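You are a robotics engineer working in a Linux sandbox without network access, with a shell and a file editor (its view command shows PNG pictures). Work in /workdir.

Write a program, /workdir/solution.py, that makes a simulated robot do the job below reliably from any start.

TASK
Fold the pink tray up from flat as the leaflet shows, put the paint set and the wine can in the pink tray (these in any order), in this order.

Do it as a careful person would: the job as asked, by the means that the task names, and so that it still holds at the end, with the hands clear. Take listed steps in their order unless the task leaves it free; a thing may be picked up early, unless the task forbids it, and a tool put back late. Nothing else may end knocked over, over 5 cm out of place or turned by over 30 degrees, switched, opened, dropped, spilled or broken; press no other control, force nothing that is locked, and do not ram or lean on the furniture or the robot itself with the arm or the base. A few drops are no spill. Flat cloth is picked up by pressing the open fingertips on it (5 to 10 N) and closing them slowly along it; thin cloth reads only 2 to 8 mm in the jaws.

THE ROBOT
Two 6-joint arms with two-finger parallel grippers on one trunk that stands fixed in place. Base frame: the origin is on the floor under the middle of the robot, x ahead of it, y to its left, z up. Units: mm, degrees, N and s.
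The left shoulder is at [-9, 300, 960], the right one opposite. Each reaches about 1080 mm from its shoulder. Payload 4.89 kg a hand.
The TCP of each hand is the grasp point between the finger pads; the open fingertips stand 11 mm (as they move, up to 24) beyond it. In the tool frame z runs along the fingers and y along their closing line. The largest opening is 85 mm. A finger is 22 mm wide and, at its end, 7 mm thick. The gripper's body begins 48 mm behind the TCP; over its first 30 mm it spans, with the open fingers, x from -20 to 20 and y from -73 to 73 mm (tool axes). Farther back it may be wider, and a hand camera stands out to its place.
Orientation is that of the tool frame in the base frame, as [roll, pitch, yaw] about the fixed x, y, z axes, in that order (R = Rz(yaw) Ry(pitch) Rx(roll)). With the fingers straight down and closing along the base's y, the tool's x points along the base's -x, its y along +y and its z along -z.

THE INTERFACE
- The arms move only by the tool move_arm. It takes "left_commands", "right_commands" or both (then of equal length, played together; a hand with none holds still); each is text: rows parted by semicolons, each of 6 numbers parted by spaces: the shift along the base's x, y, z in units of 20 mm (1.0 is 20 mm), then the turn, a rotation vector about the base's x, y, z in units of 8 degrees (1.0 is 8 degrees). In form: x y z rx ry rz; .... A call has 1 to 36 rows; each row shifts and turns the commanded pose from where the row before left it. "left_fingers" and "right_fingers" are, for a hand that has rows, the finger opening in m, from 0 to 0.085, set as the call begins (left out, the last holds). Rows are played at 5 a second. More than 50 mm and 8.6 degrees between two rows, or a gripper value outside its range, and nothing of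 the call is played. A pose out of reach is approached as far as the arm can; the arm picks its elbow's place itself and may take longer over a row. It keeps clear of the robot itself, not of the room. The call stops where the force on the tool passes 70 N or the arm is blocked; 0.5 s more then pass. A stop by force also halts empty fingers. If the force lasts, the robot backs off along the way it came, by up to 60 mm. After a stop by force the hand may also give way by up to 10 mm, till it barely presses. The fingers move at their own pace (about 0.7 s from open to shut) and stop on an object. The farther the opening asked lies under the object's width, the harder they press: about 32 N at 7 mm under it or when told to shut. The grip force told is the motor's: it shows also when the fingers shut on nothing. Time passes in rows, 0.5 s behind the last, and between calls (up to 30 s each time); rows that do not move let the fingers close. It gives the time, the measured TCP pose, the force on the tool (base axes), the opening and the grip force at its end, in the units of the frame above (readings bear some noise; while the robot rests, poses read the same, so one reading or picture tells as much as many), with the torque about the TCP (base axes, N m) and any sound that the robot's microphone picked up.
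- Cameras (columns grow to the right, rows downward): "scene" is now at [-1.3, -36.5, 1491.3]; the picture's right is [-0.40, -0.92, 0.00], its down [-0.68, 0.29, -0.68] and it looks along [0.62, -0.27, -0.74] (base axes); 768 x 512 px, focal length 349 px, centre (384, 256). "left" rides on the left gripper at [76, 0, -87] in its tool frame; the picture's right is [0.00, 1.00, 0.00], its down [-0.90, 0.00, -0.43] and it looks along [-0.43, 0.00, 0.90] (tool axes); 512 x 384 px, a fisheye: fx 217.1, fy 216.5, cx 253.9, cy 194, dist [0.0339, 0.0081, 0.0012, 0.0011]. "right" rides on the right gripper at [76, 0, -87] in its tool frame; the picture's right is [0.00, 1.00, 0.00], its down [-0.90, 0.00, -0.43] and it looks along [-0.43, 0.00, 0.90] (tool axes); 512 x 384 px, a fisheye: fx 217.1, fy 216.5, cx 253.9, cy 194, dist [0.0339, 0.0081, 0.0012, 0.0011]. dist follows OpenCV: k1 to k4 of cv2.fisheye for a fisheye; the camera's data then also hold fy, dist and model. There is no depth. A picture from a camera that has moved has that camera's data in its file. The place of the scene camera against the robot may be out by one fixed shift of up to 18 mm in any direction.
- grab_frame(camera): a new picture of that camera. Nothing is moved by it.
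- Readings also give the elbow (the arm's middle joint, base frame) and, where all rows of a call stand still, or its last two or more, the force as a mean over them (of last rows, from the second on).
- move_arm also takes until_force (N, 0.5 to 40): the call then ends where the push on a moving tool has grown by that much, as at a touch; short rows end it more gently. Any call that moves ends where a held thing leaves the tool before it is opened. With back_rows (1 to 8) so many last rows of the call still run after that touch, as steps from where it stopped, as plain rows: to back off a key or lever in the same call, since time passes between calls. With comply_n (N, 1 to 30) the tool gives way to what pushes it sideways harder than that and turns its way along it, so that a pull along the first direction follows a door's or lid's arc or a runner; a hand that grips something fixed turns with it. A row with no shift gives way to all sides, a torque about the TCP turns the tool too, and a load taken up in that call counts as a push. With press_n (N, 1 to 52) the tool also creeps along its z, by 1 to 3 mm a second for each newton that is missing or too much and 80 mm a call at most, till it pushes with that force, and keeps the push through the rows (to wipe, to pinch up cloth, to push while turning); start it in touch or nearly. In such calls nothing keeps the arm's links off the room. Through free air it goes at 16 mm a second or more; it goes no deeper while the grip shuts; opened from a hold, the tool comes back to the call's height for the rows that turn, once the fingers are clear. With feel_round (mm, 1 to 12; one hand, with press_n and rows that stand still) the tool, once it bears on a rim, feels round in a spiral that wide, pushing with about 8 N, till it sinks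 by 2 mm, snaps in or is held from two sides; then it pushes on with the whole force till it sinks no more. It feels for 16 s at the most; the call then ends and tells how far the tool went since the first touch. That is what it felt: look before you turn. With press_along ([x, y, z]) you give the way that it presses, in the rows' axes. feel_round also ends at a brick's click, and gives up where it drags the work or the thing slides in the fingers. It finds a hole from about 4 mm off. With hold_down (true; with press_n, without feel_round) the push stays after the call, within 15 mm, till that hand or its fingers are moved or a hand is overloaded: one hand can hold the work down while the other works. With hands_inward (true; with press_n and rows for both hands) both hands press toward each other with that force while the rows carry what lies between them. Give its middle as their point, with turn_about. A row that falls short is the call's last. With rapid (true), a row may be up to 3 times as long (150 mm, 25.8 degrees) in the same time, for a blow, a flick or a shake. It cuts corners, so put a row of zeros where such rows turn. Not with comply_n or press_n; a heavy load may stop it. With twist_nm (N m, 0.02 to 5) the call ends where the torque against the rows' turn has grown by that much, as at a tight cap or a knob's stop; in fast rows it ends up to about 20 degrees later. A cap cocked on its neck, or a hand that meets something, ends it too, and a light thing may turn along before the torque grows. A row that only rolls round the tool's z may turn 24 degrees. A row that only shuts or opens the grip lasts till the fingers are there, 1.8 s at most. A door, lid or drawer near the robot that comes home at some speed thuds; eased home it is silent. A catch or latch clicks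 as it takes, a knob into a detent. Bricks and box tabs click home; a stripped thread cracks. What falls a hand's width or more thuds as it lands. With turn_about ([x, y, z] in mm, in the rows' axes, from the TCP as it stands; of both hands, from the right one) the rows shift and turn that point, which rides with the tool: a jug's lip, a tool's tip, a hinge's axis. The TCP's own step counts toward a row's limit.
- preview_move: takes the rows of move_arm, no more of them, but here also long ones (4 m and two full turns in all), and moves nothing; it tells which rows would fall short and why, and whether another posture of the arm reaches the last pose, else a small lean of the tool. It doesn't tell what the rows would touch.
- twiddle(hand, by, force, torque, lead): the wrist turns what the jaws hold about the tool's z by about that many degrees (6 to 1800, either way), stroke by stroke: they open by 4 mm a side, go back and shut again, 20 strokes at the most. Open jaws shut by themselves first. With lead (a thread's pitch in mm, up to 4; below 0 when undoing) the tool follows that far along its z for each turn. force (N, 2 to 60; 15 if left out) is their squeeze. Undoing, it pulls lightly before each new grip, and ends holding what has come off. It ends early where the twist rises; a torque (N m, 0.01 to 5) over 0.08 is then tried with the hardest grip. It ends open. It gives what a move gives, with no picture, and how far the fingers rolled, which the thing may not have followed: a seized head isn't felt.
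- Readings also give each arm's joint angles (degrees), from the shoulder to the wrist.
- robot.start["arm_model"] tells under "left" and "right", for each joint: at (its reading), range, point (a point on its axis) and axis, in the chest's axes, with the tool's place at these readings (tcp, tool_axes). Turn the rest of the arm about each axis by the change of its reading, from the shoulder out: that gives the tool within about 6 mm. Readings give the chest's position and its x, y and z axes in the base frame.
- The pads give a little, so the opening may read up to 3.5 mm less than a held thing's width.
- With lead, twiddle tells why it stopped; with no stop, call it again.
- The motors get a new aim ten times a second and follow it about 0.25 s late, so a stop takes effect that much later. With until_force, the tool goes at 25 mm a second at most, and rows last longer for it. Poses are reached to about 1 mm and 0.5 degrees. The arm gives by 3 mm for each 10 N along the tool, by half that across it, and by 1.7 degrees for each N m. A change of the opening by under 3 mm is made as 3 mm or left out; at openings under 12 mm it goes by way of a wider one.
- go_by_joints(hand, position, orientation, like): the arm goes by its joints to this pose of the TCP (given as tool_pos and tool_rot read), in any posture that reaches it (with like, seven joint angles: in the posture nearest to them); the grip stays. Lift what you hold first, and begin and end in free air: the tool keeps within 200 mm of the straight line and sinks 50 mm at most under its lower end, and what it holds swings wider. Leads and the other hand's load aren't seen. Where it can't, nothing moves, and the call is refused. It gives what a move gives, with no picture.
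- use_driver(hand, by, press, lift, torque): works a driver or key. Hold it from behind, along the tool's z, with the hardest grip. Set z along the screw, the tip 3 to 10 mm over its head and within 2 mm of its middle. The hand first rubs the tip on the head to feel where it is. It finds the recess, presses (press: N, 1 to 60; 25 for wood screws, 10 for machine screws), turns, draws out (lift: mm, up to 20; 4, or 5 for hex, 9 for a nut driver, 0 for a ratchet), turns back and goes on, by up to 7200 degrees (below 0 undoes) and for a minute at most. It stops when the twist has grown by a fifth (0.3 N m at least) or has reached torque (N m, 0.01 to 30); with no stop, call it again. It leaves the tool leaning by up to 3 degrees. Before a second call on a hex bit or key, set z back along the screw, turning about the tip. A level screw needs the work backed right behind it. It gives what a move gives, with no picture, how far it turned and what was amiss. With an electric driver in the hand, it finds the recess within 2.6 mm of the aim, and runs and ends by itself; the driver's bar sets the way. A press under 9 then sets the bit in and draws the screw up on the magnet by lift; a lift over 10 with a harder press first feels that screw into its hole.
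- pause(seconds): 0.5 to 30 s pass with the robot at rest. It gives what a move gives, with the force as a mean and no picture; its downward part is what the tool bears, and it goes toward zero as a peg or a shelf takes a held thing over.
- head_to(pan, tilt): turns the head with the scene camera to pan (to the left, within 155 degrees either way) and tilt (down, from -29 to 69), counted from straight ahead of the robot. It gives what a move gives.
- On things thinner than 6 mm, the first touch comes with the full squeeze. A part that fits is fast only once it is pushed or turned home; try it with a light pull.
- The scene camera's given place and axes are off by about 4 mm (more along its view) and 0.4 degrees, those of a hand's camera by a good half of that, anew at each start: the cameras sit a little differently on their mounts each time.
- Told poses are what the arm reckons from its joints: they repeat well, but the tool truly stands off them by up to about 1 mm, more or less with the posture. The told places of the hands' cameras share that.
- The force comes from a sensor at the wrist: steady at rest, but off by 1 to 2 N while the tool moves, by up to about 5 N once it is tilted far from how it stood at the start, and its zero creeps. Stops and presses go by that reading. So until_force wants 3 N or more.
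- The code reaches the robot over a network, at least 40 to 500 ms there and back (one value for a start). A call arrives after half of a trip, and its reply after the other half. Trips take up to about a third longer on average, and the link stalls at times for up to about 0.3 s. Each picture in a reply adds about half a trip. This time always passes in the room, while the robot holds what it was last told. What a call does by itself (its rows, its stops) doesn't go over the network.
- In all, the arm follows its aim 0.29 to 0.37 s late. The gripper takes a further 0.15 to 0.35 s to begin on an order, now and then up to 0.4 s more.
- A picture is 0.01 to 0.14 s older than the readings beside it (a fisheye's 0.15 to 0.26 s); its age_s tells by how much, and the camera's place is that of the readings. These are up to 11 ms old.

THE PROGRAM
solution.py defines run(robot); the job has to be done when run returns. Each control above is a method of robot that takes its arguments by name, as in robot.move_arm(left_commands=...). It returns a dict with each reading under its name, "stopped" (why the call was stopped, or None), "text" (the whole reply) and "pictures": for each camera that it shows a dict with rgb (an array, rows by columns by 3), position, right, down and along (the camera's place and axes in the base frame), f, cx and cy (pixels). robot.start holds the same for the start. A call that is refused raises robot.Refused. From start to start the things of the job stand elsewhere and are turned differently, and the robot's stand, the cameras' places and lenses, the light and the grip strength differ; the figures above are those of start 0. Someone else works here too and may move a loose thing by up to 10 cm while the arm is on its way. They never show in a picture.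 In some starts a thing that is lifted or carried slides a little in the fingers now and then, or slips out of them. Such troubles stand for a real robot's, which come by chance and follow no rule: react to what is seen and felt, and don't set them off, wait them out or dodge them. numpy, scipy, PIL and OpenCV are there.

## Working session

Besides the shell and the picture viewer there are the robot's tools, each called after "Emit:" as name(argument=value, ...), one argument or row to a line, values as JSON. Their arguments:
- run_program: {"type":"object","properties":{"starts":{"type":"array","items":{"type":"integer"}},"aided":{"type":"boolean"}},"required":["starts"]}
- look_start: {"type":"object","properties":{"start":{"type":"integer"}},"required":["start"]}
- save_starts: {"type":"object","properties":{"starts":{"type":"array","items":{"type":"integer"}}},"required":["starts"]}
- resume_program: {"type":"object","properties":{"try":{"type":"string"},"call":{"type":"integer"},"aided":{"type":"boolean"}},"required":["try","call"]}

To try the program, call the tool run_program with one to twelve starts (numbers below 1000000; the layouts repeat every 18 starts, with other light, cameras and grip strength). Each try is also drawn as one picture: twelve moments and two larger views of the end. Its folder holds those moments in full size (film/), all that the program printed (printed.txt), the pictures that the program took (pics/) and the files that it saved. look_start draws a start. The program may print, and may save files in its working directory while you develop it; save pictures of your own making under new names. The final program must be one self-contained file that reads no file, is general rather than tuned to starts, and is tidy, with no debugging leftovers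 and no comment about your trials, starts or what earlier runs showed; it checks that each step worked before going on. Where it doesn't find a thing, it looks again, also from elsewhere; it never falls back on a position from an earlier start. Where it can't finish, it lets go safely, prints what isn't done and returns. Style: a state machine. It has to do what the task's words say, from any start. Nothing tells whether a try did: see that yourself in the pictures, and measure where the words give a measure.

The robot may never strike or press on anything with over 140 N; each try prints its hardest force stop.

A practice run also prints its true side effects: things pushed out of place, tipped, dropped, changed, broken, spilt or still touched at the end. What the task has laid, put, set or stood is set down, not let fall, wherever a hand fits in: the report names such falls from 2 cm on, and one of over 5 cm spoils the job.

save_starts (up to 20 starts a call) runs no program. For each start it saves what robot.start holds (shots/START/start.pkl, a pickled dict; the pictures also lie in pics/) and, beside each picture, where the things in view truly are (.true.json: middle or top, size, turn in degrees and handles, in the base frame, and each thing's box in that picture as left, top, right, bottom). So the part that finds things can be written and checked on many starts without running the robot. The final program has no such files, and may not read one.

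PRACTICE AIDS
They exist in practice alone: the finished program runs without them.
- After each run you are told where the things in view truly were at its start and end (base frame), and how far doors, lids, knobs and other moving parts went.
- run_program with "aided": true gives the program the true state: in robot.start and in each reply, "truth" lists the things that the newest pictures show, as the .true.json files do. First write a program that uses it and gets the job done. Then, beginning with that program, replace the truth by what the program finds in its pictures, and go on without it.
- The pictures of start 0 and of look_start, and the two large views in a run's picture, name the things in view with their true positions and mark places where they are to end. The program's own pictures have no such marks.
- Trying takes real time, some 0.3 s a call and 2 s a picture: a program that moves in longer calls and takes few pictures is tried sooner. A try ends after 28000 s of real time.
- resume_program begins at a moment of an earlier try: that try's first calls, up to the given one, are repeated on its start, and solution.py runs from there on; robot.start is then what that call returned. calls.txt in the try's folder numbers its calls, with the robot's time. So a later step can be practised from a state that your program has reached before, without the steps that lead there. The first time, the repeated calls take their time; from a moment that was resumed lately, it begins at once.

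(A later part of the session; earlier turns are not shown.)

Emit:
run_program(
  starts=[180,181,182,183,184,185,186,187,188,189,190,191],
)

```text
start 180: the program ran to its end; ended at 607 s after 265 calls; force stops 0; side effects: none; picture: runs/041_start180/film.png
truly, at the start (base frame, mm): pink tray middle [683.0, -288.0, 741.0], turned 122.0 degrees; paint set middle [457.0, -98.0, 758.0], turned -148.0 degrees; pink tray inside top [679.0, -291.0, 742.0], turned 122.0 degrees; wine can middle [930.0, -568.0, 787.0], turned 149.0 degrees; pink tray right front ear middle [688.0, -119.0, 741.0], turned to -0.0 degrees (shut 90.0, open 0.0); pink tray right inner wall middle [579.0, -125.0, 741.0], turned to -0.0 degrees (shut 90.0, open 0.0); pink tray right wall top middle [594.0, -149.0, 741.0], turned to -0.0 degrees (shut 90.0, open 0.0); pink tray right outer wall middle [609.0, -173.0, 741.0], turned to 0.0 degrees (shut 90.0, open 0.0); pink tray left back ear middle [677.0, -458.0, 741.0], turned to -0.0 degrees (shut 90.0, open 0.0); pink tray right back ear middle [527.0, -221.0, 741.0], turned to -0.0 degrees (shut 90.0, open 0.0); pink tray back wall middle [601.0, -340.0, 741.0], turned to -0.0 degrees (shut 90.0, open 0.0); leaflet middle [934.0, -170.0, 873.0], turned -50.0 degrees; pink tray front wall middle [765.0, -236.0, 741.0], turned to -0.0 degrees (shut 90.0, open 0.0); pink tray left outer wall middle [756.0, -404.0, 741.0], turned to 0.0 degrees (shut 90.0, open 0.0); pink tray left wall top middle [771.0, -428.0, 741.0], turned to -0.0 degrees (shut 90.0, open 0.0); pink tray left inner wall middle [786.0, -451.0, 741.0], turned to -0.0 degrees (shut 90.0, open 0.0)
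truly, at the end (base frame, mm): pink tray middle [605.0, -333.0, 741.0], turned 49.0 degrees; paint set middle [585.0, -359.0, 760.0], turned 139.0 degrees; pink tray inside top [602.0, -330.0, 742.0], turned 49.0 degrees; wine can middle [640.0, -302.0, 789.0], turned 166.0 degrees; pink tray left wall top middle [533.0, -414.0, 793.0], turned to 89.5 degrees (shut 90.0, open 0.0); pink tray left outer wall middle [532.0, -416.0, 767.0], turned to 89.5 degrees (shut 90.0, open 0.0); pink tray left inner wall middle [535.0, -412.0, 767.0], turned to 89.7 degrees (shut 90.0, open 0.0); pink tray left back ear middle [504.0, -388.0, 765.0], turned to 89.6 degrees (shut 90.0, open 0.0); pink tray left front ear middle [563.0, -440.0, 766.0], turned to 89.6 degrees (shut 90.0, open 0.0); pink tray back wall middle [552.0, -286.0, 767.0], turned to 90.3 degrees (shut 90.0, open 0.0); pink tray front wall middle [659.0, -380.0, 767.0], turned to 89.3 degrees (shut 90.0, open 0.0); pink tray right wall top middle [677.0, -251.0, 793.0], turned to 88.3 degrees (shut 90.0, open 0.0); pink tray right inner wall middle [675.0, -253.0, 767.0], turned to 90.9 degrees (shut 90.0, open 0.0); pink tray right back ear middle [648.0, -225.0, 765.0], turned to 89.6 degrees (shut 90.0, open 0.0); pink tray right outer wall middle [679.0, -249.0, 767.0], turned to 89.5 degrees (shut 90.0, open 0.0); pink tray right front ear middle [707.0, -277.0, 766.0], turned to 89.6 degrees (shut 90.0, open 0.0)
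truly, parts that move: pink tray right front ear turns from 90 (shut) to 0 (open) degrees: -0 at the start, -27.7 to 151.8 on the way, 89.6 at the end; pink tray right inner wall turns from 90 (shut) to 0 (open) degrees: -0 at the start, -0 to 107.6 on the way, 90.9 at the end; pink tray right wall top turns from 90 (shut) to 0 (open) degrees: -0 at the start, -0 to 100.9 on the way, 88.3 at the end; pink tray right outer wall turns from 90 (shut) to 0 (open) degrees: 0 at the start, -0.4 to 90 on the way, 89.5 at the end; pink tray left back ear turns from 90 (shut) to 0 (open) degrees: -0 at the start, -27.7 to 150.4 on the way, 89.6 at the end; pink tray right back ear turns from 90 (shut) to 0 (open) degrees: -0 at the start, -27.7 to 142.9 on the way, 89.6 at the end; pink tray back wall turns from 90 (shut) to 0 (open) degrees: -0 at the start, -0 to 149.8 on the way, 90.3 at the end; pink tray front wall turns from 90 (shut) to 0 (open) degrees: -0 at the start, -0 to 150.1 on the way, 89.3 at the end
The tray is folded and loaded.

start 181: the program ran to its end; ended at 520 s after 231 calls; force stops 0; side effects: none; picture: runs/041_start181/film.png
truly, at the start (base frame, mm): pink tray middle [777.0, -122.0, 741.0], turned 144.0 degrees; paint set middle [634.0, 263.0, 758.0], turned -80.0 degrees; pink tray inside top [775.0, -126.0, 742.0], turned 144.0 degrees; wine can middle [1057.0, -382.0, 787.0], turned 116.0 degrees; pink tray right inner wall middle [621.0, -8.0, 741.0], turned to -0.0 degrees (shut 90.0, open 0.0); pink tray right wall top middle [644.0, -24.0, 741.0], turned to -0.0 degrees (shut 90.0, open 0.0); pink tray right front ear middle [721.0, 38.0, 741.0], turned to -0.0 degrees (shut 90.0, open 0.0); pink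 tray right outer wall middle [667.0, -41.0, 741.0], turned to 0.0 degrees (shut 90.0, open 0.0); pink tray back wall middle [719.0, -200.0, 741.0], turned to -0.0 degrees (shut 90.0, open 0.0); pink tray left back ear middle [833.0, -282.0, 741.0], turned to -0.0 degrees (shut 90.0, open 0.0); pink tray right back ear middle [608.0, -116.0, 741.0], turned to -0.0 degrees (shut 90.0, open 0.0)
truly, at the end (base frame, mm): pink tray middle [759.0, -139.0, 741.0], turned 45.0 degrees; paint set middle [736.0, -160.0, 760.0], turned -45.0 degrees; pink tray inside top [756.0, -136.0, 742.0], turned 45.0 degrees; wine can middle [790.0, -107.0, 789.0], turned 137.0 degrees; pink tray left wall top middle [682.0, -216.0, 793.0], turned to 88.7 degrees (shut 90.0, open 0.0); pink tray left outer wall middle [680.0, -217.0, 767.0], turned to 89.5 degrees (shut 90.0, open 0.0); pink tray back wall middle [708.0, -89.0, 767.0], turned to 90.3 degrees (shut 90.0, open 0.0); pink tray front wall middle [809.0, -189.0, 767.0], turned to 89.3 degrees (shut 90.0, open 0.0); pink tray right wall top middle [835.0, -61.0, 793.0], turned to 88.8 degrees (shut 90.0, open 0.0); pink tray right inner wall middle [833.0, -64.0, 767.0], turned to 90.4 degrees (shut 90.0, open 0.0); pink tray right outer wall middle [837.0, -60.0, 767.0], turned to 89.5 degrees (shut 90.0, open 0.0); pink tray right back ear middle [807.0, -34.0, 765.0], turned to 89.6 degrees (shut 90.0, open 0.0); pink tray right front ear middle [863.0, -89.0, 766.0], turned to 89.6 degrees (shut 90.0, open 0.0)
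truly, parts that move: pink tray right inner wall turns from 90 (shut) to 0 (open) degrees: -0 at the start, -0 to 106.7 on the way, 90.4 at the end; pink tray right wall top turns from 90 (shut) to 0 (open) degrees: -0 at the start, -0 to 101 on the way, 88.8 at the end; pink tray right front ear turns from 90 (shut) to 0 (open) degrees: -0 at the start, -27.7 to 152.1 on the way, 89.6 at the end; pink tray right outer wall turns from 90 (shut) to 0 (open) degrees: 0 at the start, 0 to 89.9 on the way, 89.5 at the end; pink tray back wall turns from 90 (shut) to 0 (open) degrees: -0 at the start, -0 to 149.7 on the way, 90.3 at the end; pink tray left back ear turns from 90 (shut) to 0 (open) degrees: -0 at the start, -27.7 to 148.1 on the way, 89.6 at the end; pink tray right back ear turns from 90 (shut) to 0 (open) degrees: -0 at the start, -27.7 to 142.4 on the way, 89.6 at the end; pink tray left outer wall turns from 90 (shut) to 0 (open) degrees: 0 at the start, -2 to 90.5 on the way, 89.5 at the end
The tray is folded and loaded.

start 182: the program ran to its end; ended at 560 s after 264 calls; force stops 0; side effects: none; picture: runs/041_start182/film.png
truly, at the start (base frame, mm): pink tray middle [657.0, -210.0, 741.0], turned -31.0 degrees; paint set middle [380.0, -258.0, 758.0], turned 45.0 degrees; pink tray inside top [659.0, -207.0, 742.0], turned -31.0 degrees; wine can middle [980.0, -186.0, 787.0], turned -60.0 degrees; leaflet middle [590.0, 170.0, 873.0], turned 8.0 degrees; pink tray left back ear middle [587.0, -56.0, 741.0], turned to 0.0 degrees (shut 90.0, open 0.0); pink tray right front ear middle [727.0, -365.0, 741.0], turned to 0.0 degrees (shut 90.0, open 0.0); pink tray front wall middle [607.0, -293.0, 741.0],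 turned to 0.0 degrees (shut 90.0, open 0.0); pink tray left inner wall middle [492.0, -110.0, 741.0], turned to 0.0 degrees (shut 90.0, open 0.0); pink tray left wall top middle [516.0, -124.0, 741.0], turned to 0.0 degrees (shut 90.0, open 0.0); pink tray left outer wall middle [540.0, -139.0, 741.0], turned to 0.0 degrees (shut 90.0, open 0.0); pink tray back wall middle [708.0, -127.0, 741.0], turned to 0.0 degrees (shut 90.0, open 0.0); pink tray right outer wall middle [774.0, -281.0, 741.0], turned to 0.0 degrees (shut 90.0, open 0.0); pink tray right wall top middle [798.0, -296.0, 741.0], turned to 0.0 degrees (shut 90.0, open 0.0); pink tray left front ear middle [488.0, -219.0, 741.0], turned to 0.0 degrees (shut 90.0, open 0.0); pink tray right inner wall middle [822.0, -310.0, 741.0], turned to 0.0 degrees (shut 90.0, open 0.0)
truly, at the end (base frame, mm): pink tray middle [679.0, -211.0, 741.0], turned -90.0 degrees; paint set middle [680.0, -243.0, 760.0], turned 0.0 degrees; pink tray inside top [683.0, -211.0, 742.0], turned -90.0 degrees; wine can middle [680.0, -165.0, 789.0], turned -58.0 degrees; pink tray right wall top middle [678.0, -320.0, 793.0], turned to 88.7 degrees (shut 90.0, open 0.0); pink tray right outer wall middle [678.0, -322.0, 767.0], turned to 89.5 degrees (shut 90.0, open 0.0); pink tray right inner wall middle [678.0, -317.0, 767.0], turned to 90.5 degrees (shut 90.0, open 0.0); pink tray right front ear middle [639.0, -320.0, 765.0], turned to 89.6 degrees (shut 90.0, open 0.0); pink tray right back ear middle [718.0, -320.0, 766.0], turned to 89.6 degrees (shut 90.0, open 0.0); pink tray front wall middle [608.0, -211.0, 767.0], turned to 90.2 degrees (shut 90.0, open 0.0); pink tray back wall middle [750.0, -212.0, 767.0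], turned to 89.3 degrees (shut 90.0, open 0.0); leaflet middle [590.0, 170.0, 873.0], turned 8.0 degrees; pink tray left wall top middle [679.0, -103.0, 793.0], turned to 88.8 degrees (shut 90.0, open 0.0); pink tray left inner wall middle [679.0, -106.0, 767.0], turned to 90.4 degrees (shut 90.0, open 0.0); pink tray left outer wall middle [679.0, -100.0, 767.0], turned to 89.5 degrees (shut 90.0, open 0.0); pink tray left front ear middle [640.0, -103.0, 765.0], turned to 89.6 degrees (shut 90.0, open 0.0)
truly, parts that move: pink tray left back ear turns from 90 (shut) to 0 (open) degrees: 0 at the start, -27.7 to 148.9 on the way, 89.6 at the end; pink tray right front ear turns from 90 (shut) to 0 (open) degrees: 0 at the start, -27.7 to 146.2 on the way, 89.6 at the end; pink tray front wall turns from 90 (shut) to 0 (open) degrees: 0 at the start, 0 to 150.1 on the way, 90.2 at the end; pink tray left inner wall turns from 90 (shut) to 0 (open) degrees: 0 at the start, 0 to 95.2 on the way, 90.4 at the end; pink tray left wall top turns from 90 (shut) to 0 (open) degrees: 0 at the start, 0 to 103.8 on the way, 88.8 at the end; pink tray left outer wall turns from 90 (shut) to 0 (open) degrees: 0 at the start, 0 to 90.7 on the way, 89.5 at the end; pink tray back wall turns from 90 (shut) to 0 (open) degrees: 0 at the start, -0.1 to 150 on the way, 89.3 at the end; pink tray right outer wall turns from 90 (shut) to 0 (open) degrees: 0 at the start, -1.4 to 90.5 on the way, 89.5 at the end
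While trying to put the paint set in the tray: the fingers did not close on it.
The tray is folded and loaded.

start 183: the program ran to its end; ended at 624 s after 243 calls; force stops 0; side effects: none; picture: runs/041_start183/film.png
truly, at the start (base frame, mm): pink tray middle [691.0, 52.0, 741.0], turned -170.0 degrees; paint set middle [321.0, 7.0, 758.0], turned -48.0 degrees; pink tray inside top [691.0, 48.0, 742.0], turned -170.0 degrees; wine can middle [1030.0, 123.0, 787.0], turned 111.0 degrees; pink tray right back ear middle [569.0, -66.0, 741.0], turned to -0.0 degrees (shut 90.0, open 0.0); leaflet middle [662.0, 384.0, 873.0], turned -10.0 degrees; pink tray back wall middle [707.0, -44.0, 741.0], turned to -0.0 degrees (shut 90.0, open 0.0); pink tray right outer wall middle [556.0, 29.0, 741.0], turned to 0.0 degrees (shut 90.0, open 0.0); pink tray right wall top middle [528.0, 24.0, 741.0], turned to -0.0 degrees (shut 90.0, open 0.0); pink tray right inner wall middle [500.0, 20.0, 741.0], turned to -0.0 degrees (shut 90.0, open 0.0); pink tray right front ear middle [537.0, 123.0, 741.0], turned to -0.0 degrees (shut 90.0, open 0.0); pink tray front wall middle [674.0, 148.0, 741.0], turned to -0.0 degrees (shut 90.0, open 0.0); pink tray left back ear middle [845.0, -19.0, 741.0], turned to -0.0 degrees (shut 90.0, open 0.0); pink tray left outer wall middle [826.0, 75.0, 741.0], turned to 0.0 degrees (shut 90.0, open 0.0); pink tray left wall top middle [854.0, 80.0, 741.0], turned to -0.0 degrees (shut 90.0, open 0.0); pink tray left front ear middle [813.0, 170.0, 741.0], turned to -0.0 degrees (shut 90.0, open 0.0)
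truly, at the end (base frame, mm): pink tray middle [706.0, -10.0, 741.0], turned -89.0 degrees; paint set middle [707.0, -41.0, 760.0], turned -179.0 degrees; pink tray inside top [710.0, -10.0, 742.0], turned -89.0 degrees; wine can middle [704.0, 35.0, 789.0], turned 116.0 degrees; pink tray right wall top middle [707.0, -119.0, 793.0], turned to 88.5 degrees (shut 90.0, open 0.0); pink tray right outer wall middle [707.0, -121.0, 767.0], turned to 89.5 degrees (shut 90.0, open 0.0); pink tray right inner wall middle [707.0, -116.0, 767.0], turned to 90.7 degrees (shut 90.0, open 0.0); pink tray front wall middle [635.0, -11.0, 767.0], turned to 89.9 degrees (shut 90.0, open 0.0); pink tray back wall middle [777.0, -10.0, 767.0], turned to 89.3 degrees (shut 90.0, open 0.0); leaflet middle [662.0, 384.0, 873.0], turned -10.0 degrees; pink tray left wall top middle [705.0, 99.0, 793.0], turned to 89.2 degrees (shut 90.0, open 0.0); pink tray left inner wall middle [705.0, 96.0, 767.0], turned to 90.0 degrees (shut 90.0, open 0.0); pink tray left outer wall middle [705.0, 101.0, 767.0], turned to 89.5 degrees (shut 90.0, open 0.0); pink tray left front ear middle [665.0, 98.0, 765.0], turned to 89.6 degrees (shut 90.0, open 0.0); pink tray left back ear middle [744.0, 99.0, 766.0], turned to 89.6 degrees (shut 90.0, open 0.0)
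truly, parts that move: pink tray right back ear turns from 90 (shut) to 0 (open) degrees: -0 at the start, -36.5 to 143 on the way, 89.6 at the end; pink tray back wall turns from 90 (shut) to 0 (open) degrees: -0 at the start, -0 to 152.1 on the way, 89.3 at the end; pink tray right outer wall turns from 90 (shut) to 0 (open) degrees: 0 at the start, -2 to 90.5 on the way, 89.5 at the end; pink tray right wall top turns from 90 (shut) to 0 (open) degrees: -0 at the start, -0 to 104.1 on the way, 88.5 at the end; pink tray right inner wall turns from 90 (shut) to 0 (open) degrees: -0 at the start, -0 to 107 on the way, 90.7 at the end; pink tray right front ear turns from 90 (shut) to 0 (open) degrees: -0 at the start, -33.3 to 150.8 on the way, 89.6 at the end; pink tray front wall turns from 90 (shut) to 0 (open) degrees: -0 at the start, -0.1 to 151.4 on the way, 89.9 at the end; pink tray left back ear turns from 90 (shut) to 0 (open) degrees: -0 at the start, -36.5 to 148.6 on the way, 89.6 at the end
The tray is folded and loaded.

start 184: the program ran to its end; ended at 646 s after 271 calls; force stops 0; side effects: none; picture: runs/041_start184/film.png
truly, at the start (base frame, mm): pink tray middle [696.0, -11.0, 741.0], turned 163.0 degrees; paint set middle [368.0, -4.0, 758.0], turned 134.0 degrees; pink tray inside top [694.0, -15.0, 742.0], turned 163.0 degrees; wine can middle [999.0, 54.0, 787.0], turned 112.0 degrees; leaflet middle [674.0, 272.0, 873.0], turned -2.0 degrees; pink tray back wall middle [668.0, -104.0, 741.0], turned to -0.0 degrees (shut 90.0, open 0.0); pink tray right back ear middle [534.0, -62.0, 741.0], turned to -0.0 degrees (shut 90.0, open 0.0); pink tray left back ear middle [802.0, -142.0, 741.0], turned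 to -0.0 degrees (shut 90.0, open 0.0); pink tray right front ear middle [589.0, 121.0, 741.0], turned to -0.0 degrees (shut 90.0, open 0.0); pink tray right outer wall middle [564.0, 29.0, 741.0], turned to 0.0 degrees (shut 90.0, open 0.0); pink tray front wall middle [723.0, 82.0, 741.0], turned to -0.0 degrees (shut 90.0, open 0.0); pink tray left outer wall middle [827.0, -50.0, 741.0], turned to 0.0 degrees (shut 90.0, open 0.0); pink tray right wall top middle [537.0, 37.0, 741.0], turned to -0.0 degrees (shut 90.0, open 0.0); pink tray left wall top middle [854.0, -58.0, 741.0], turned to -0.0 degrees (shut 90.0, open 0.0); pink tray right inner wall middle [511.0, 45.0, 741.0], turned to -0.0 degrees (shut 90.0, open 0.0); pink tray left inner wall middle [881.0, -66.0, 741.0], turned to -0.0 degrees (shut 90.0, open 0.0)
truly, at the end (base frame, mm): pink tray middle [666.0, -61.0, 741.0], turned 91.0 degrees; paint set middle [669.0, -92.0, 760.0], turned -179.0 degrees; pink tray inside top [662.0, -61.0, 742.0], turned 91.0 degrees; wine can middle [671.0, -15.0, 789.0], turned 118.0 degrees; pink tray left wall top middle [668.0, -170.0, 793.0], turned to 89.2 degrees (shut 90.0, open 0.0); pink tray left outer wall middle [668.0, -172.0, 767.0], turned to 89.5 degrees (shut 90.0, open 0.0); pink tray left inner wall middle [668.0, -167.0, 767.0], turned to 90.0 degrees (shut 90.0, open 0.0); pink tray left front ear middle [708.0, -169.0, 766.0], turned to 89.6 degrees (shut 90.0, open 0.0); pink tray back wall middle [595.0, -62.0, 767.0], turned to 89.8 degrees (shut 90.0, open 0.0); pink tray front wall middle [738.0, -60.0, 767.0], turned to 89.3 degrees (shut 90.0, open 0.0); leaflet middle [674.0, 272.0, 873.0], turned -2.0 degrees; pink tray right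 wall top middle [665.0, 48.0, 793.0], turned to 88.6 degrees (shut 90.0, open 0.0); pink tray right inner wall middle [665.0, 45.0, 767.0], turned to 90.6 degrees (shut 90.0, open 0.0); pink tray right outer wall middle [665.0, 50.0, 767.0], turned to 89.5 degrees (shut 90.0, open 0.0); pink tray right back ear middle [625.0, 47.0, 766.0], turned to 89.6 degrees (shut 90.0, open 0.0); pink tray right front ear middle [704.0, 49.0, 766.0], turned to 89.6 degrees (shut 90.0, open 0.0)
truly, parts that move: pink tray back wall turns from 90 (shut) to 0 (open) degrees: -0 at the start, -0 to 151.2 on the way, 89.8 at the end; pink tray right back ear turns from 90 (shut) to 0 (open) degrees: -0 at the start, -32.4 to 145.6 on the way, 89.6 at the end; pink tray left back ear turns from 90 (shut) to 0 (open) degrees: -0 at the start, -32.4 to 147.7 on the way, 89.6 at the end; pink tray right front ear turns from 90 (shut) to 0 (open) degrees: -0 at the start, -31.8 to 151.1 on the way, 89.6 at the end; pink tray right outer wall turns from 90 (shut) to 0 (open) degrees: 0 at the start, -0.9 to 90.5 on the way, 89.5 at the end; pink tray front wall turns from 90 (shut) to 0 (open) degrees: -0 at the start, -0.1 to 151.1 on the way, 89.3 at the end; pink tray left outer wall turns from 90 (shut) to 0 (open) degrees: 0 at the start, -1.9 to 90.5 on the way, 89.5 at the end; pink tray right wall top turns from 90 (shut) to 0 (open) degrees: -0 at the start, -0 to 103.8 on the way, 88.6 at the end
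The tray is folded and loaded.

start 185: the program ran to its end; ended at 578 s after 228 calls; force stops 0; side effects: none; picture: runs/041_start185/film.png
truly, at the start (base frame, mm): pink tray middle [637.0, 0.0, 741.0], turned -177.0 degrees; paint set middle [333.0, -28.0, 758.0], turned -162.0 degrees; pink tray inside top [637.0, -4.0, 742.0], turned -177.0 degrees; wine can middle [1004.0, -59.0, 787.0], turned -161.0 degrees; leaflet middle [612.0, 318.0, 873.0], turned -2.0 degrees; pink tray front wall middle [631.0, 97.0, 741.0], turned to -0.0 degrees (shut 90.0, open 0.0); pink tray right back ear middle [503.0, -103.0, 741.0], turned to -0.0 degrees (shut 90.0, open 0.0); pink tray left front ear middle [771.0, 104.0, 741.0], turned to -0.0 degrees (shut 90.0, open 0.0); pink tray back wall middle [643.0, -96.0, 741.0], turned to -0.0 degrees (shut 90.0, open 0.0); pink tray right front ear middle [491.0, 87.0, 741.0], turned to -0.0 degrees (shut 90.0, open 0.0); pink tray right outer wall middle [500.0, -8.0, 741.0], turned to 0.0 degrees (shut 90.0, open 0.0); pink tray right wall top middle [472.0, -10.0, 741.0], turned to -0.0 degrees (shut 90.0, open 0.0); pink tray right inner wall middle [444.0, -11.0, 741.0], turned to -0.0 degrees (shut 90.0, open 0.0); pink tray left outer wall middle [774.0, 9.0, 741.0], turned to 0.0 degrees (shut 90.0, open 0.0); pink tray left wall top middle [802.0, 10.0, 741.0], turned to -0.0 degrees (shut 90.0, open 0.0); pink tray left inner wall middle [830.0, 12.0, 741.0], turned to -0.0 degrees (shut 90.0, open 0.0)
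truly, at the end (base frame, mm): pink tray middle [635.0, -10.0, 741.0], turned 91.0 degrees; paint set middle [638.0, -41.0, 760.0], turned -178.0 degrees; pink tray inside top [631.0, -10.0, 742.0], turned 91.0 degrees; wine can middle [630.0, 35.0, 789.0], turned -143.0 degrees; pink tray left wall top middle [637.0, -118.0, 793.0], turned to 88.8 degrees (shut 90.0, open 0.0); pink tray left outer wall middle [637.0, -121.0, 767.0], turned to 89.5 degrees (shut 90.0, open 0.0); pink tray left inner wall middle [637.0, -115.0, 767.0], turned to 90.4 degrees (shut 90.0, open 0.0); pink tray left back ear middle [597.0, -119.0, 765.0], turned to 89.6 degrees (shut 90.0, open 0.0); pink tray left front ear middle [676.0, -118.0, 766.0], turned to 89.6 degrees (shut 90.0, open 0.0); pink tray back wall middle [564.0, -11.0, 767.0], turned to 90.0 degrees (shut 90.0, open 0.0); pink tray front wall middle [707.0, -9.0, 767.0], turned to 89.3 degrees (shut 90.0, open 0.0); leaflet middle [612.0, 318.0, 873.0], turned -2.0 degrees; pink tray right wall top middle [634.0, 99.0, 793.0], turned to 88.6 degrees (shut 90.0, open 0.0); pink tray right inner wall middle [634.0, 96.0, 767.0], turned to 90.6 degrees (shut 90.0, open 0.0); pink tray right outer wall middle [634.0, 101.0, 767.0], turned to 89.5 degrees (shut 90.0, open 0.0); pink tray right back ear middle [595.0, 99.0, 765.0], turned to 89.6 degrees (shut 90.0, open 0.0)
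truly, parts that move: pink tray front wall turns from 90 (shut) to 0 (open) degrees: -0 at the start, -0.1 to 150.1 on the way, 89.3 at the end; pink tray right back ear turns from 90 (shut) to 0 (open) degrees: -0 at the start, -28.6 to 147.4 on the way, 89.6 at the end; pink tray left front ear turns from 90 (shut) to 0 (open) degrees: -0 at the start, -27.7 to 146.9 on the way, 89.6 at the end; pink tray back wall turns from 90 (shut) to 0 (open) degrees: -0 at the start, -0 to 150.4 on the way, 90 at the end; pink tray right front ear turns from 90 (shut) to 0 (open) degrees: -0 at the start, -27.7 to 151.1 on the way, 89.6 at the end; pink tray right outer wall turns from 90 (shut) to 0 (open) degrees: 0 at the start, -0.9 to 90.5 on the way, 89.5 at the end; pink tray right wall top turns from 90 (shut) to 0 (open) degrees: -0 at the start, -0 to 103.8 on the way, 88.6 at the end; pink tray right inner wall turns from 90 (shut) to 0 (open) degrees: -0 at the start, -0 to 107.3 on the way, 90.6 at the end
The tray is folded and loaded.

start 186: the program ran to its end; ended at 710 s after 335 calls; force stops 0; side effects: none; picture: runs/041_start186/film.png
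truly, at the start (base frame, mm): pink tray middle [746.0, -159.0, 741.0], turned 33.0 degrees; paint set middle [391.0, -169.0, 758.0], turned 42.0 degrees; pink tray inside top [744.0, -156.0, 742.0], turned 33.0 degrees; wine can middle [1006.0, -242.0, 787.0], turned -49.0 degrees; leaflet middle [626.0, 177.0, 873.0], turned -14.0 degrees; pink tray left front ear middle [682.0, -316.0, 741.0], turned to 0.0 degrees (shut 90.0, open 0.0); pink tray back wall middle [693.0, -78.0, 741.0], turned to 0.0 degrees (shut 90.0, open 0.0); pink tray left inner wall middle [585.0, -266.0, 741.0], turned to 0.0 degrees (shut 90.0, open 0.0); pink tray left wall top middle [608.0, -250.0, 741.0], turned to 0.0 degrees (shut 90.0, open 0.0); pink tray right back ear middle [811.0, -2.0, 741.0], turned to 0.0 degrees (shut 90.0, open 0.0); pink tray left outer wall middle [632.0, -235.0, 741.0], turned to 0.0 degrees (shut 90.0, open 0.0); pink tray left back ear middle [577.0, -157.0, 741.0], turned to 0.0 degrees (shut 90.0, open 0.0); pink tray front wall middle [800.0, -240.0, 741.0], turned to 0.0 degrees (shut 90.0, open 0.0); pink tray right outer wall middle [861.0, -84.0, 741.0], turned to 0.0 degrees (shut 90.0, open 0.0); pink tray right wall top middle [884.0, -68.0, 741.0], turned to 0.0 degrees (shut 90.0, open 0.0); pink tray right inner wall middle [908.0, -53.0, 741.0], turned to 0.0 degrees (shut 90.0, open 0.0)
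truly, at the end (base frame, mm): pink tray middle [677.0, -212.0, 741.0], turned 90.0 degrees; paint set middle [678.0, -242.0, 760.0], turned 1.0 degrees; pink tray inside top [673.0, -212.0, 742.0], turned 90.0 degrees; wine can middle [699.0, -159.0, 789.0], turned -49.0 degrees; pink tray left wall top middle [678.0, -321.0, 793.0], turned to 88.7 degrees (shut 90.0, open 0.0); pink tray left outer wall middle [678.0, -323.0, 767.0], turned to 89.5 degrees (shut 90.0, open 0.0); pink tray left inner wall middle [678.0, -318.0, 767.0], turned to 90.5 degrees (shut 90.0, open 0.0); pink tray left front ear middle [717.0, -320.0, 766.0], turned to 89.6 degrees (shut 90.0, open 0.0); pink tray left back ear middle [638.0, -321.0, 765.0], turned to 89.6 degrees (shut 90.0, open 0.0); pink tray front wall middle [748.0, -212.0, 767.0], turned to 89.3 degrees (shut 90.0, open 0.0); pink tray back wall middle [606.0, -212.0, 767.0], turned to 90.0 degrees (shut 90.0, open 0.0); pink tray right wall top middle [676.0, -103.0, 793.0], turned to 89.0 degrees (shut 90.0, open 0.0); leaflet middle [626.0, 177.0, 873.0], turned -14.0 degrees; pink tray right inner wall middle [676.0, -106.0, 767.0], turned to 90.2 degrees (shut 90.0, open 0.0); pink tray right outer wall middle [676.0, -101.0, 767.0], turned to 89.5 degrees (shut 90.0, open 0.0); pink tray right front ear middle [716.0, -103.0, 766.0], turned to 89.6 degrees (shut 90.0, open 0.0)
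truly, parts that move: pink tray left front ear turns from 90 (shut) to 0 (open) degrees: 0 at the start, -27.7 to 144.4 on the way, 89.6 at the end; pink tray back wall turns from 90 (shut) to 0 (open) degrees: 0 at the start, 0 to 150.2 on the way, 90 at the end; pink tray left inner wall turns from 90 (shut) to 0 (open) degrees: 0 at the start, 0 to 107.3 on the way, 90.5 at the end; pink tray left wall top turns from 90 (shut) to 0 (open) degrees: 0 at the start, 0 to 103.9 on the way, 88.7 at the end; pink tray right back ear turns from 90 (shut) to 0 (open) degrees: 0 at the start, -27.7 to 144.9 on the way, 89.6 at the end; pink tray left outer wall turns from 90 (shut) to 0 (open) degrees: 0 at the start, -1.8 to 90.5 on the way, 89.5 at the end; pink tray left back ear turns from 90 (shut) to 0 (open) degrees: 0 at the start, -27.7 to 153.3 on the way, 89.6 at the end; pink tray front wall turns from 90 (shut) to 0 (open) degrees: 0 at the start, 0 to 150.1 on the way, 89.3 at the end
The tray is folded and loaded.

start 187: the program ran to its end; ended at 652 s after 243 calls; force stops 0; side effects: none; picture: runs/041_start187/film.png
truly, at the start (base frame, mm): pink tray middle [740.0, -53.0, 741.0], turned 16.0 degrees; paint set middle [463.0, 25.0, 758.0], turned -116.0 degrees; pink tray inside top [739.0, -49.0, 742.0], turned 16.0 degrees; wine can middle [1033.0, 113.0, 787.0], turned 91.0 degrees; leaflet middle [719.0, 323.0, 873.0], turned -10.0 degrees; pink tray left front ear middle [633.0, -184.0, 741.0], turned to -0.0 degrees (shut 90.0, open 0.0); pink tray left inner wall middle [555.0, -107.0, 741.0], turned to -0.0 degrees (shut 90.0, open 0.0); pink tray left wall top middle [582.0, -99.0, 741.0], turned to -0.0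 degrees (shut 90.0, open 0.0); pink tray left outer wall middle [609.0, -91.0, 741.0], turned to 0.0 degrees (shut 90.0, open 0.0); pink tray front wall middle [768.0, -146.0, 741.0], turned to -0.0 degrees (shut 90.0, open 0.0); pink tray left back ear middle [579.0, 0.0, 741.0], turned to -0.0 degrees (shut 90.0, open 0.0); pink tray back wall middle [713.0, 41.0, 741.0], turned to -0.0 degrees (shut 90.0, open 0.0); pink tray right back ear middle [848.0, 79.0, 741.0], turned to -0.0 degrees (shut 90.0, open 0.0)
truly, at the end (base frame, mm): pink tray middle [747.0, -61.0, 741.0], turned -90.0 degrees; paint set middle [748.0, -93.0, 760.0], turned -179.0 degrees; pink tray inside top [751.0, -61.0, 742.0], turned -90.0 degrees; wine can middle [746.0, -16.0, 789.0], turned 93.0 degrees; pink tray right wall top middle [747.0, -170.0, 793.0], turned to 88.9 degrees (shut 90.0, open 0.0); pink tray right outer wall middle [747.0, -172.0, 767.0], turned to 89.5 degrees (shut 90.0, open 0.0); pink tray right inner wall middle [747.0, -167.0, 767.0], turned to 90.3 degrees (shut 90.0, open 0.0); pink tray front wall middle [676.0, -61.0, 767.0], turned to 90.0 degrees (shut 90.0, open 0.0); pink tray back wall middle [818.0, -61.0, 767.0], turned to 89.3 degrees (shut 90.0, open 0.0); pink tray left wall top middle [747.0, 48.0, 793.0], turned to 88.9 degrees (shut 90.0, open 0.0); pink tray left inner wall middle [747.0, 45.0, 767.0], turned to 90.3 degrees (shut 90.0, open 0.0); pink tray left outer wall middle [747.0, 50.0, 767.0], turned to 89.5 degrees (shut 90.0, open 0.0); pink tray left back ear middle [787.0, 48.0, 766.0], turned to 89.6 degrees (shut 90.0, open 0.0); pink tray left front ear middle [708.0, 47.0, 765.0], turned to 89.6 degrees (shut 90.0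, open 0.0); leaflet middle [719.0, 323.0, 873.0], turned -10.0 degrees
truly, parts that move: pink tray left front ear turns from 90 (shut) to 0 (open) degrees: -0 at the start, -30.2 to 144.7 on the way, 89.6 at the end; pink tray left inner wall turns from 90 (shut) to 0 (open) degrees: -0 at the start, -0 to 105.8 on the way, 90.3 at the end; pink tray left wall top turns from 90 (shut) to 0 (open) degrees: -0 at the start, -0 to 104.3 on the way, 88.9 at the end; pink tray left outer wall turns from 90 (shut) to 0 (open) degrees: 0 at the start, -0.3 to 90.5 on the way, 89.5 at the end; pink tray front wall turns from 90 (shut) to 0 (open) degrees: -0 at the start, -0 to 150.7 on the way, 90 at the end; pink tray left back ear turns from 90 (shut) to 0 (open) degrees: -0 at the start, -30 to 150 on the way, 89.6 at the end; pink tray back wall turns from 90 (shut) to 0 (open) degrees: -0 at the start, -0.1 to 150.7 on the way, 89.3 at the end; pink tray right back ear turns from 90 (shut) to 0 (open) degrees: -0 at the start, -30 to 145.6 on the way, 89.6 at the end
The tray is folded and loaded.

start 188: the program ran to its end; ended at 568 s after 243 calls; force stops 0; side effects: none; picture: runs/041_start188/film.png
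truly, at the start (base frame, mm): pink tray middle [762.0, 10.0, 741.0], turned 27.0 degrees; paint set middle [417.0, -28.0, 758.0], turned -59.0 degrees; pink tray inside top [761.0, 13.0, 742.0], turned 27.0 degrees; wine can middle [1033.0, 124.0, 787.0], turned -49.0 degrees; leaflet middle [593.0, 283.0, 873.0], turned 9.0 degrees; pink tray left front ear middle [680.0, -138.0, 741.0], turned to -0.0 degrees (shut 90.0, open 0.0); pink tray left inner wall middle [590.0, -77.0, 741.0], turned to -0.0 degrees (shut 90.0, open 0.0); pink tray left wall top middle [615.0, -64.0, 741.0], turned to -0.0 degrees (shut 90.0, open 0.0); pink tray left outer wall middle [640.0, -51.0, 741.0], turned to 0.0 degrees (shut 90.0, open 0.0); pink tray front wall middle [806.0, -77.0, 741.0], turned to -0.0 degrees (shut 90.0, open 0.0); pink tray back wall middle [719.0, 97.0, 741.0], turned to -0.0 degrees (shut 90.0, open 0.0); pink tray left back ear middle [594.0, 33.0, 741.0], turned to -0.0 degrees (shut 90.0, open 0.0); pink tray right back ear middle [845.0, 158.0, 741.0], turned to -0.0 degrees (shut 90.0, open 0.0)
truly, at the end (base frame, mm): pink tray middle [794.0, -12.0, 741.0], turned -90.0 degrees; paint set middle [793.0, -44.0, 760.0], turned -1.0 degrees; pink tray inside top [798.0, -12.0, 742.0], turned -90.0 degrees; wine can middle [794.0, 32.0, 789.0], turned -47.0 degrees; pink tray right wall top middle [794.0, -121.0, 793.0], turned to 88.7 degrees (shut 90.0, open 0.0); pink tray right outer wall middle [794.0, -123.0, 767.0], turned to 89.5 degrees (shut 90.0, open 0.0); pink tray right inner wall middle [794.0, -118.0, 767.0], turned to 90.5 degrees (shut 90.0, open 0.0); pink tray back wall middle [865.0, -12.0, 767.0], turned to 89.3 degrees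 (shut 90.0, open 0.0); pink tray front wall middle [723.0, -12.0, 767.0], turned to 90.1 degrees (shut 90.0, open 0.0); leaflet middle [593.0, 283.0, 873.0], turned 9.0 degrees; pink tray left wall top middle [794.0, 97.0, 793.0], turned to 89.0 degrees (shut 90.0, open 0.0); pink tray left inner wall middle [794.0, 94.0, 767.0], turned to 90.2 degrees (shut 90.0, open 0.0); pink tray left outer wall middle [794.0, 99.0, 767.0], turned to 89.5 degrees (shut 90.0, open 0.0); pink tray left back ear middle [833.0, 97.0, 766.0], turned to 89.6 degrees (shut 90.0, open 0.0); pink tray left front ear middle [755.0, 97.0, 765.0], turned to 89.6 degrees (shut 90.0, open 0.0)
truly, parts that move: pink tray left front ear turns from 90 (shut) to 0 (open) degrees: -0 at the start, -27.7 to 147.4 on the way, 89.6 at the end; pink tray left inner wall turns from 90 (shut) to 0 (open) degrees: -0 at the start, -0 to 105.6 on the way, 90.2 at the end; pink tray left wall top turns from 90 (shut) to 0 (open) degrees: -0 at the start, -0 to 103.8 on the way, 89 at the end; pink tray left outer wall turns from 90 (shut) to 0 (open) degrees: 0 at the start, -0.4 to 90.7 on the way, 89.5 at the end; pink tray front wall turns from 90 (shut) to 0 (open) degrees: -0 at the start, -0 to 149.6 on the way, 90.1 at the end; pink tray back wall turns from 90 (shut) to 0 (open) degrees: -0 at the start, -0.1 to 149.4 on the way, 89.3 at the end; pink tray left back ear turns from 90 (shut) to 0 (open) degrees: -0 at the start, -27.7 to 147.7 on the way, 89.6 at the end; pink tray right back ear turns from 90 (shut) to 0 (open) degrees: -0 at the start, -27.7 to 143.1 on the way, 89.6 at the end
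The tray is folded and loaded.

start 189: the program ran to its end; ended at 568 s after 234 calls; force stops 0; side effects: none; picture: runs/041_start189/film.png
truly, at the start (base frame, mm): pink tray middle [726.0, -87.0, 741.0], turned 138.0 degrees; paint set middle [420.0, -127.0, 758.0], turned 87.0 degrees; pink tray inside top [723.0, -90.0, 742.0], turned 138.0 degrees; wine can middle [921.0, 97.0, 787.0], turned -111.0 degrees; leaflet middle [596.0, 242.0, 873.0], turned -15.0 degrees; pink tray right inner wall middle [581.0, 41.0, 741.0], turned to -0.0 degrees (shut 90.0, open 0.0); pink tray right wall top middle [602.0, 22.0, 741.0], turned to -0.0 degrees (shut 90.0, open 0.0); pink tray right front ear middle [684.0, 77.0, 741.0], turned to -0.0 degrees (shut 90.0, open 0.0); pink tray right outer wall middle [623.0, 4.0, 741.0], turned to 0.0 degrees (shut 90.0, open 0.0); pink tray left back ear middle [767.0, -252.0, 741.0], turned to -0.0 degrees (shut 90.0, open 0.0); pink tray right back ear middle [558.0, -66.0, 741.0], turned to -0.0 degrees (shut 90.0, open 0.0); pink tray back wall middle [662.0, -160.0, 741.0], turned to -0.0 degrees (shut 90.0, open 0.0); pink tray left wall top middle [850.0, -197.0, 741.0], turned to -0.0 degrees (shut 90.0, open 0.0); pink tray left outer wall middle [828.0, -178.0, 741.0], turned to 0.0 degrees (shut 90.0, open 0.0); pink tray left inner wall middle [871.0, -215.0, 741.0], turned to -0.0 degrees (shut 90.0, open 0.0)
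truly, at the end (base frame, mm): pink tray middle [717.0, -112.0, 741.0], turned -91.0 degrees; paint set middle [718.0, -145.0, 760.0], turned -2.0 degrees; pink tray inside top [721.0, -112.0, 742.0], turned -91.0 degrees; wine can middle [723.0, -67.0, 789.0], turned -114.0 degrees; pink tray right wall top middle [716.0, -221.0, 793.0], turned to 88.5 degrees (shut 90.0, open 0.0); pink tray right outer wall middle [715.0, -223.0, 767.0], turned to 89.5 degrees (shut 90.0, open 0.0); pink tray right inner wall middle [716.0, -218.0, 767.0], turned to 90.7 degrees (shut 90.0, open 0.0); pink tray right back ear middle [755.0, -221.0, 766.0], turned to 89.6 degrees (shut 90.0, open 0.0); pink tray right front ear middle [676.0, -220.0, 765.0], turned to 89.6 degrees (shut 90.0, open 0.0); pink tray back wall middle [789.0, -113.0, 767.0], turned to 89.3 degrees (shut 90.0, open 0.0); pink tray front wall middle [646.0, -111.0, 767.0], turned to 90.1 degrees (shut 90.0, open 0.0); leaflet middle [596.0, 242.0, 873.0], turned -15.0 degrees; pink tray left wall top middle [719.0, -3.0, 793.0], turned to 88.7 degrees (shut 90.0, open 0.0); pink tray left inner wall middle [719.0, -6.0, 767.0], turned to 90.5 degrees (shut 90.0, open 0.0); pink tray left outer wall middle [719.0, -1.0, 767.0], turned to 89.5 degrees (shut 90.0, open 0.0); pink tray left back ear middle [759.0, -4.0, 766.0], turned to 89.6 degrees (shut 90.0, open 0.0)
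truly, parts that move: pink tray right inner wall turns from 90 (shut) to 0 (open) degrees: -0 at the start, -0 to 105.6 on the way, 90.7 at the end; pink tray right wall top turns from 90 (shut) to 0 (open) degrees: -0 at the start, -0 to 104 on the way, 88.5 at the end; pink tray right front ear turns from 90 (shut) to 0 (open) degrees: -0 at the start, -27.7 to 152.8 on the way, 89.6 at the end; pink tray right outer wall turns from 90 (shut) to 0 (open) degrees: 0 at the start, -2 to 90.5 on the way, 89.5 at the end; pink tray left back ear turns from 90 (shut) to 0 (open) degrees: -0 at the start, -27.7 to 147.4 on the way, 89.6 at the end; pink tray right back ear turns from 90 (shut) to 0 (open) degrees: -0 at the start, -27.7 to 146.4 on the way, 89.6 at the end; pink tray back wall turns from 90 (shut) to 0 (open) degrees: -0 at the start, -0 to 150.1 on the way, 89.3 at the end; pink tray left wall top turns from 90 (shut) to 0 (open) degrees: -0 at the start, -0 to 103.8 on the way, 88.7 at the end
The tray is folded and loaded.

start 190: the program ran to its end; ended at 576 s after 238 calls; force stops 0; side effects: none; picture: runs/041_start190/film.png
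truly, at the start (base frame, mm): pink tray middle [726.0, -65.0, 741.0], turned -14.0 degrees; paint set middle [321.0, -33.0, 758.0], turned 71.0 degrees; pink tray inside top [727.0, -61.0, 742.0], turned -14.0 degrees; wine can middle [1024.0, -93.0, 787.0], turned -33.0 degrees; pink tray front wall middle [703.0, -159.0, 741.0], turned to -0.0 degrees (shut 90.0, open 0.0); pink tray left front ear middle [567.0, -124.0, 741.0], turned to -0.0 degrees (shut 90.0, open 0.0); leaflet middle [750.0, 212.0, 873.0], turned -4.0 degrees; pink tray left outer wall middle [593.0, -32.0, 741.0], turned to 0.0 degrees (shut 90.0, open 0.0); pink tray right front ear middle [839.0, -191.0, 741.0], turned to -0.0 degrees (shut 90.0, open 0.0); pink tray left back ear middle [612.0, 61.0, 741.0], turned to -0.0 degrees (shut 90.0, open 0.0); pink tray left wall top middle [565.0, -25.0, 741.0], turned to -0.0 degrees (shut 90.0, open 0.0); pink tray left inner wall middle [538.0, -19.0, 741.0], turned to -0.0 degrees (shut 90.0, open 0.0); pink tray right outer wall middle [859.0, -97.0, 741.0], turned to 0.0 degrees (shut 90.0, open 0.0); pink tray right wall top middle [886.0, -104.0, 741.0], turned to -0.0 degrees (shut 90.0, open 0.0); pink tray back wall middle [749.0, 30.0, 741.0], turned to -0.0 degrees (shut 90.0, open 0.0); pink tray right inner wall middle [913.0, -111.0, 741.0], turned to -0.0 degrees (shut 90.0, open 0.0)
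truly, at the end (base frame, mm): pink tray middle [713.0, -161.0, 741.0], turned -89.0 degrees; paint set middle [717.0, -192.0, 760.0], turned 1.0 degrees; pink tray inside top [717.0, -161.0, 742.0], turned -89.0 degrees; wine can middle [716.0, -116.0, 789.0], turned -27.0 degrees; pink tray right wall top middle [715.0, -269.0, 793.0], turned to 88.7 degrees (shut 90.0, open 0.0); pink tray right outer wall middle [715.0, -272.0, 767.0], turned to 89.5 degrees (shut 90.0, open 0.0); pink tray right inner wall middle [715.0, -266.0, 767.0], turned to 90.5 degrees (shut 90.0, open 0.0); pink tray right front ear middle [676.0, -270.0, 766.0], turned to 89.6 degrees (shut 90.0, open 0.0); pink tray right back ear middle [755.0, -268.0, 766.0], turned to 89.6 degrees (shut 90.0, open 0.0); pink tray front wall middle [642.0, -162.0, 767.0], turned to 89.8 degrees (shut 90.0, open 0.0); pink tray back wall middle [785.0, -159.0, 767.0], turned to 89.3 degrees (shut 90.0, open 0.0); pink tray left wall top middle [711.0, -52.0, 793.0], turned to 88.9 degrees (shut 90.0, open 0.0); pink tray left inner wall middle [711.0, -55.0, 767.0], turned to 90.3 degrees (shut 90.0, open 0.0); pink tray left outer wall middle [711.0, -50.0, 767.0], turned to 89.5 degrees (shut 90.0, open 0.0); pink tray left front ear middle [672.0, -53.0, 766.0], turned to 89.6 degrees (shut 90.0, open 0.0); pink tray left back ear middle [751.0, -51.0, 766.0], turned to 89.6 degrees (shut 90.0, open 0.0)
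truly, parts that move: pink tray front wall turns from 90 (shut) to 0 (open) degrees: -0 at the start, -0 to 150.2 on the way, 89.8 at the end; pink tray left front ear turns from 90 (shut) to 0 (open) degrees: -0 at the start, -27.7 to 145.8 on the way, 89.6 at the end; pink tray left outer wall turns from 90 (shut) to 0 (open) degrees: 0 at the start, -0.8 to 90.7 on the way, 89.5 at the end; pink tray right front ear turns from 90 (shut) to 0 (open) degrees: -0 at the start, -27.7 to 146.1 on the way, 89.6 at the end; pink tray left back ear turns from 90 (shut) to 0 (open) degrees: -0 at the start, -27.7 to 144.3 on the way, 89.6 at the end; pink tray left wall top turns from 90 (shut) to 0 (open) degrees: -0 at the start, -0 to 103.6 on the way, 88.9 at the end; pink tray left inner wall turns from 90 (shut) to 0 (open) degrees: -0 at the start, -0 to 106.1 on the way, 90.3 at the end; pink tray right outer wall turns from 90 (shut) to 0 (open) degrees: 0 at the start, -1.1 to 90.5 on the way, 89.5 at the end
The tray is folded and loaded.

start 191: the program ran to its end; ended at 556 s after 240 calls; force stops 0; side effects: none; picture: runs/041_start191/film.png
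truly, at the start (base frame, mm): pink tray middle [659.0, -28.0, 741.0], turned 0.0 degrees; paint set middle [327.0, 30.0, 758.0], turned -171.0 degrees; pink tray inside top [659.0, -24.0, 742.0], turned 0.0 degrees; wine can middle [1050.0, 64.0, 787.0], turned -9.0 degrees; leaflet middle [594.0, 277.0, 873.0], turned -21.0 degrees; pink tray front wall middle [660.0, -125.0, 741.0], turned to -0.0 degrees (shut 90.0, open 0.0); pink tray right front ear middle [800.0, -122.0, 741.0], turned to -0.0 degrees (shut 90.0, open 0.0); pink tray left front ear middle [519.0, -125.0, 741.0], turned to -0.0 degrees (shut 90.0, open 0.0); pink tray back wall middle [658.0, 69.0, 741.0], turned to -0.0 degrees (shut 90.0, open 0.0); pink tray left back ear middle [518.0, 67.0, 741.0], turned to -0.0 degrees (shut 90.0, open 0.0); pink tray right outer wall middle [796.0, -27.0, 741.0], turned to 0.0 degrees (shut 90.0, open 0.0); pink tray left outer wall middle [522.0, -29.0, 741.0], turned to 0.0 degrees (shut 90.0, open 0.0); pink tray right wall top middle [824.0, -26.0, 741.0], turned to -0.0 degrees (shut 90.0, open 0.0); pink tray left wall top middle [493.0, -29.0, 741.0], turned to -0.0 degrees (shut 90.0, open 0.0); pink tray right inner wall middle [852.0, -26.0, 741.0], turned to -0.0 degrees (shut 90.0, open 0.0); pink tray left inner wall middle [465.0, -29.0, 741.0], turned to -0.0 degrees (shut 90.0, open 0.0)
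truly, at the end (base frame, mm): pink tray middle [602.0, -11.0, 741.0], turned 91.0 degrees; paint set middle [604.0, -44.0, 760.0], turned -179.0 degrees; pink tray inside top [598.0, -11.0, 742.0], turned 91.0 degrees; wine can middle [601.0, 34.0, 789.0], turned 5.0 degrees; pink tray left wall top middle [603.0, -120.0, 793.0], turned to 88.6 degrees (shut 90.0, open 0.0); pink tray left outer wall middle [603.0, -122.0, 767.0], turned to 89.5 degrees (shut 90.0, open 0.0); pink tray left inner wall middle [603.0, -117.0, 767.0], turned to 90.6 degrees (shut 90.0, open 0.0); pink tray left back ear middle [564.0, -120.0, 766.0], turned to 89.6 degrees (shut 90.0, open 0.0); pink tray left front ear middle [643.0, -119.0, 766.0], turned to 89.6 degrees (shut 90.0, open 0.0); pink tray back wall middle [531.0, -12.0, 767.0], turned to 89.8 degrees (shut 90.0, open 0.0); pink tray front wall middle [673.0, -11.0, 767.0], turned to 89.3 degrees (shut 90.0, open 0.0); leaflet middle [594.0, 277.0, 873.0], turned -21.0 degrees; pink tray right wall top middle [601.0, 98.0, 793.0], turned to 88.6 degrees (shut 90.0, open 0.0); pink tray right inner wall middle [601.0, 95.0, 767.0], turned to 90.6 degrees (shut 90.0, open 0.0); pink tray right outer wall middle [601.0, 100.0, 767.0], turned to 89.5 degrees (shut 90.0, open 0.0); pink tray right back ear middle [562.0, 97.0, 766.0], turned to 89.6 degrees (shut 90.0, open 0.0)
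truly, parts that move: pink tray front wall turns from 90 (shut) to 0 (open) degrees: -0 at the start, -0 to 149.8 on the way, 89.3 at the end; pink tray right front ear turns from 90 (shut) to 0 (open) degrees: -0 at the start, -27.7 to 150.4 on the way, 89.6 at the end; pink tray left front ear turns from 90 (shut) to 0 (open) degrees: -0 at the start, -27.7 to 140.7 on the way, 89.6 at the end; pink tray back wall turns from 90 (shut) to 0 (open) degrees: -0 at the start, -0.1 to 149.7 on the way, 89.8 at the end; pink tray left back ear turns from 90 (shut) to 0 (open) degrees: -0 at the start, -27.7 to 147.8 on the way, 89.6 at the end; pink tray right outer wall turns from 90 (shut) to 0 (open) degrees: 0 at the start, -0.1 to 90.3 on the way, 89.5 at the end; pink tray left outer wall turns from 90 (shut) to 0 (open) degrees: 0 at the start, -1.2 to 90.5 on the way, 89.5 at the end; pink tray right wall top turns from 90 (shut) to 0 (open) degrees: -0 at the start, -0 to 101.2 on the way, 88.6 at the end
The tray is folded and loaded.
```

```bash
cd /workdir; md5sum solution.py; ls runs/041_start186; sed -n '150,153p' runs/041_start186/calls.txt | cut -c1-260; for s in 180 182 184 186 190; do echo "$s: $(grep -c . runs/041_start$s/calls.txt) calls, holds $(grep -c hold_down runs/041_start$s/calls.txt), pauses $(grep -c pause runs/041_start$s/calls.txt), pics $(ls runs/041_start$s/pics/*.png | wc -l)"; done
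```

```text
26ae2e590464ebe504368100837509da  solution.py
calls.txt
film
film.png
pics
printed.txt
solution.py
150 362.3 s move_arm
151 363.9 s move_arm
152 365.4 s move_arm
153 367.0 s move_arm
180: 265 calls, holds 0, pauses 13, pics 41
182: 264 calls, holds 0, pauses 12, pics 47
184: 271 calls, holds 0, pauses 13, pics 43
186: 335 calls, holds 0, pauses 15, pics 47
190: 238 calls, holds 0, pauses 12, pics 41
```

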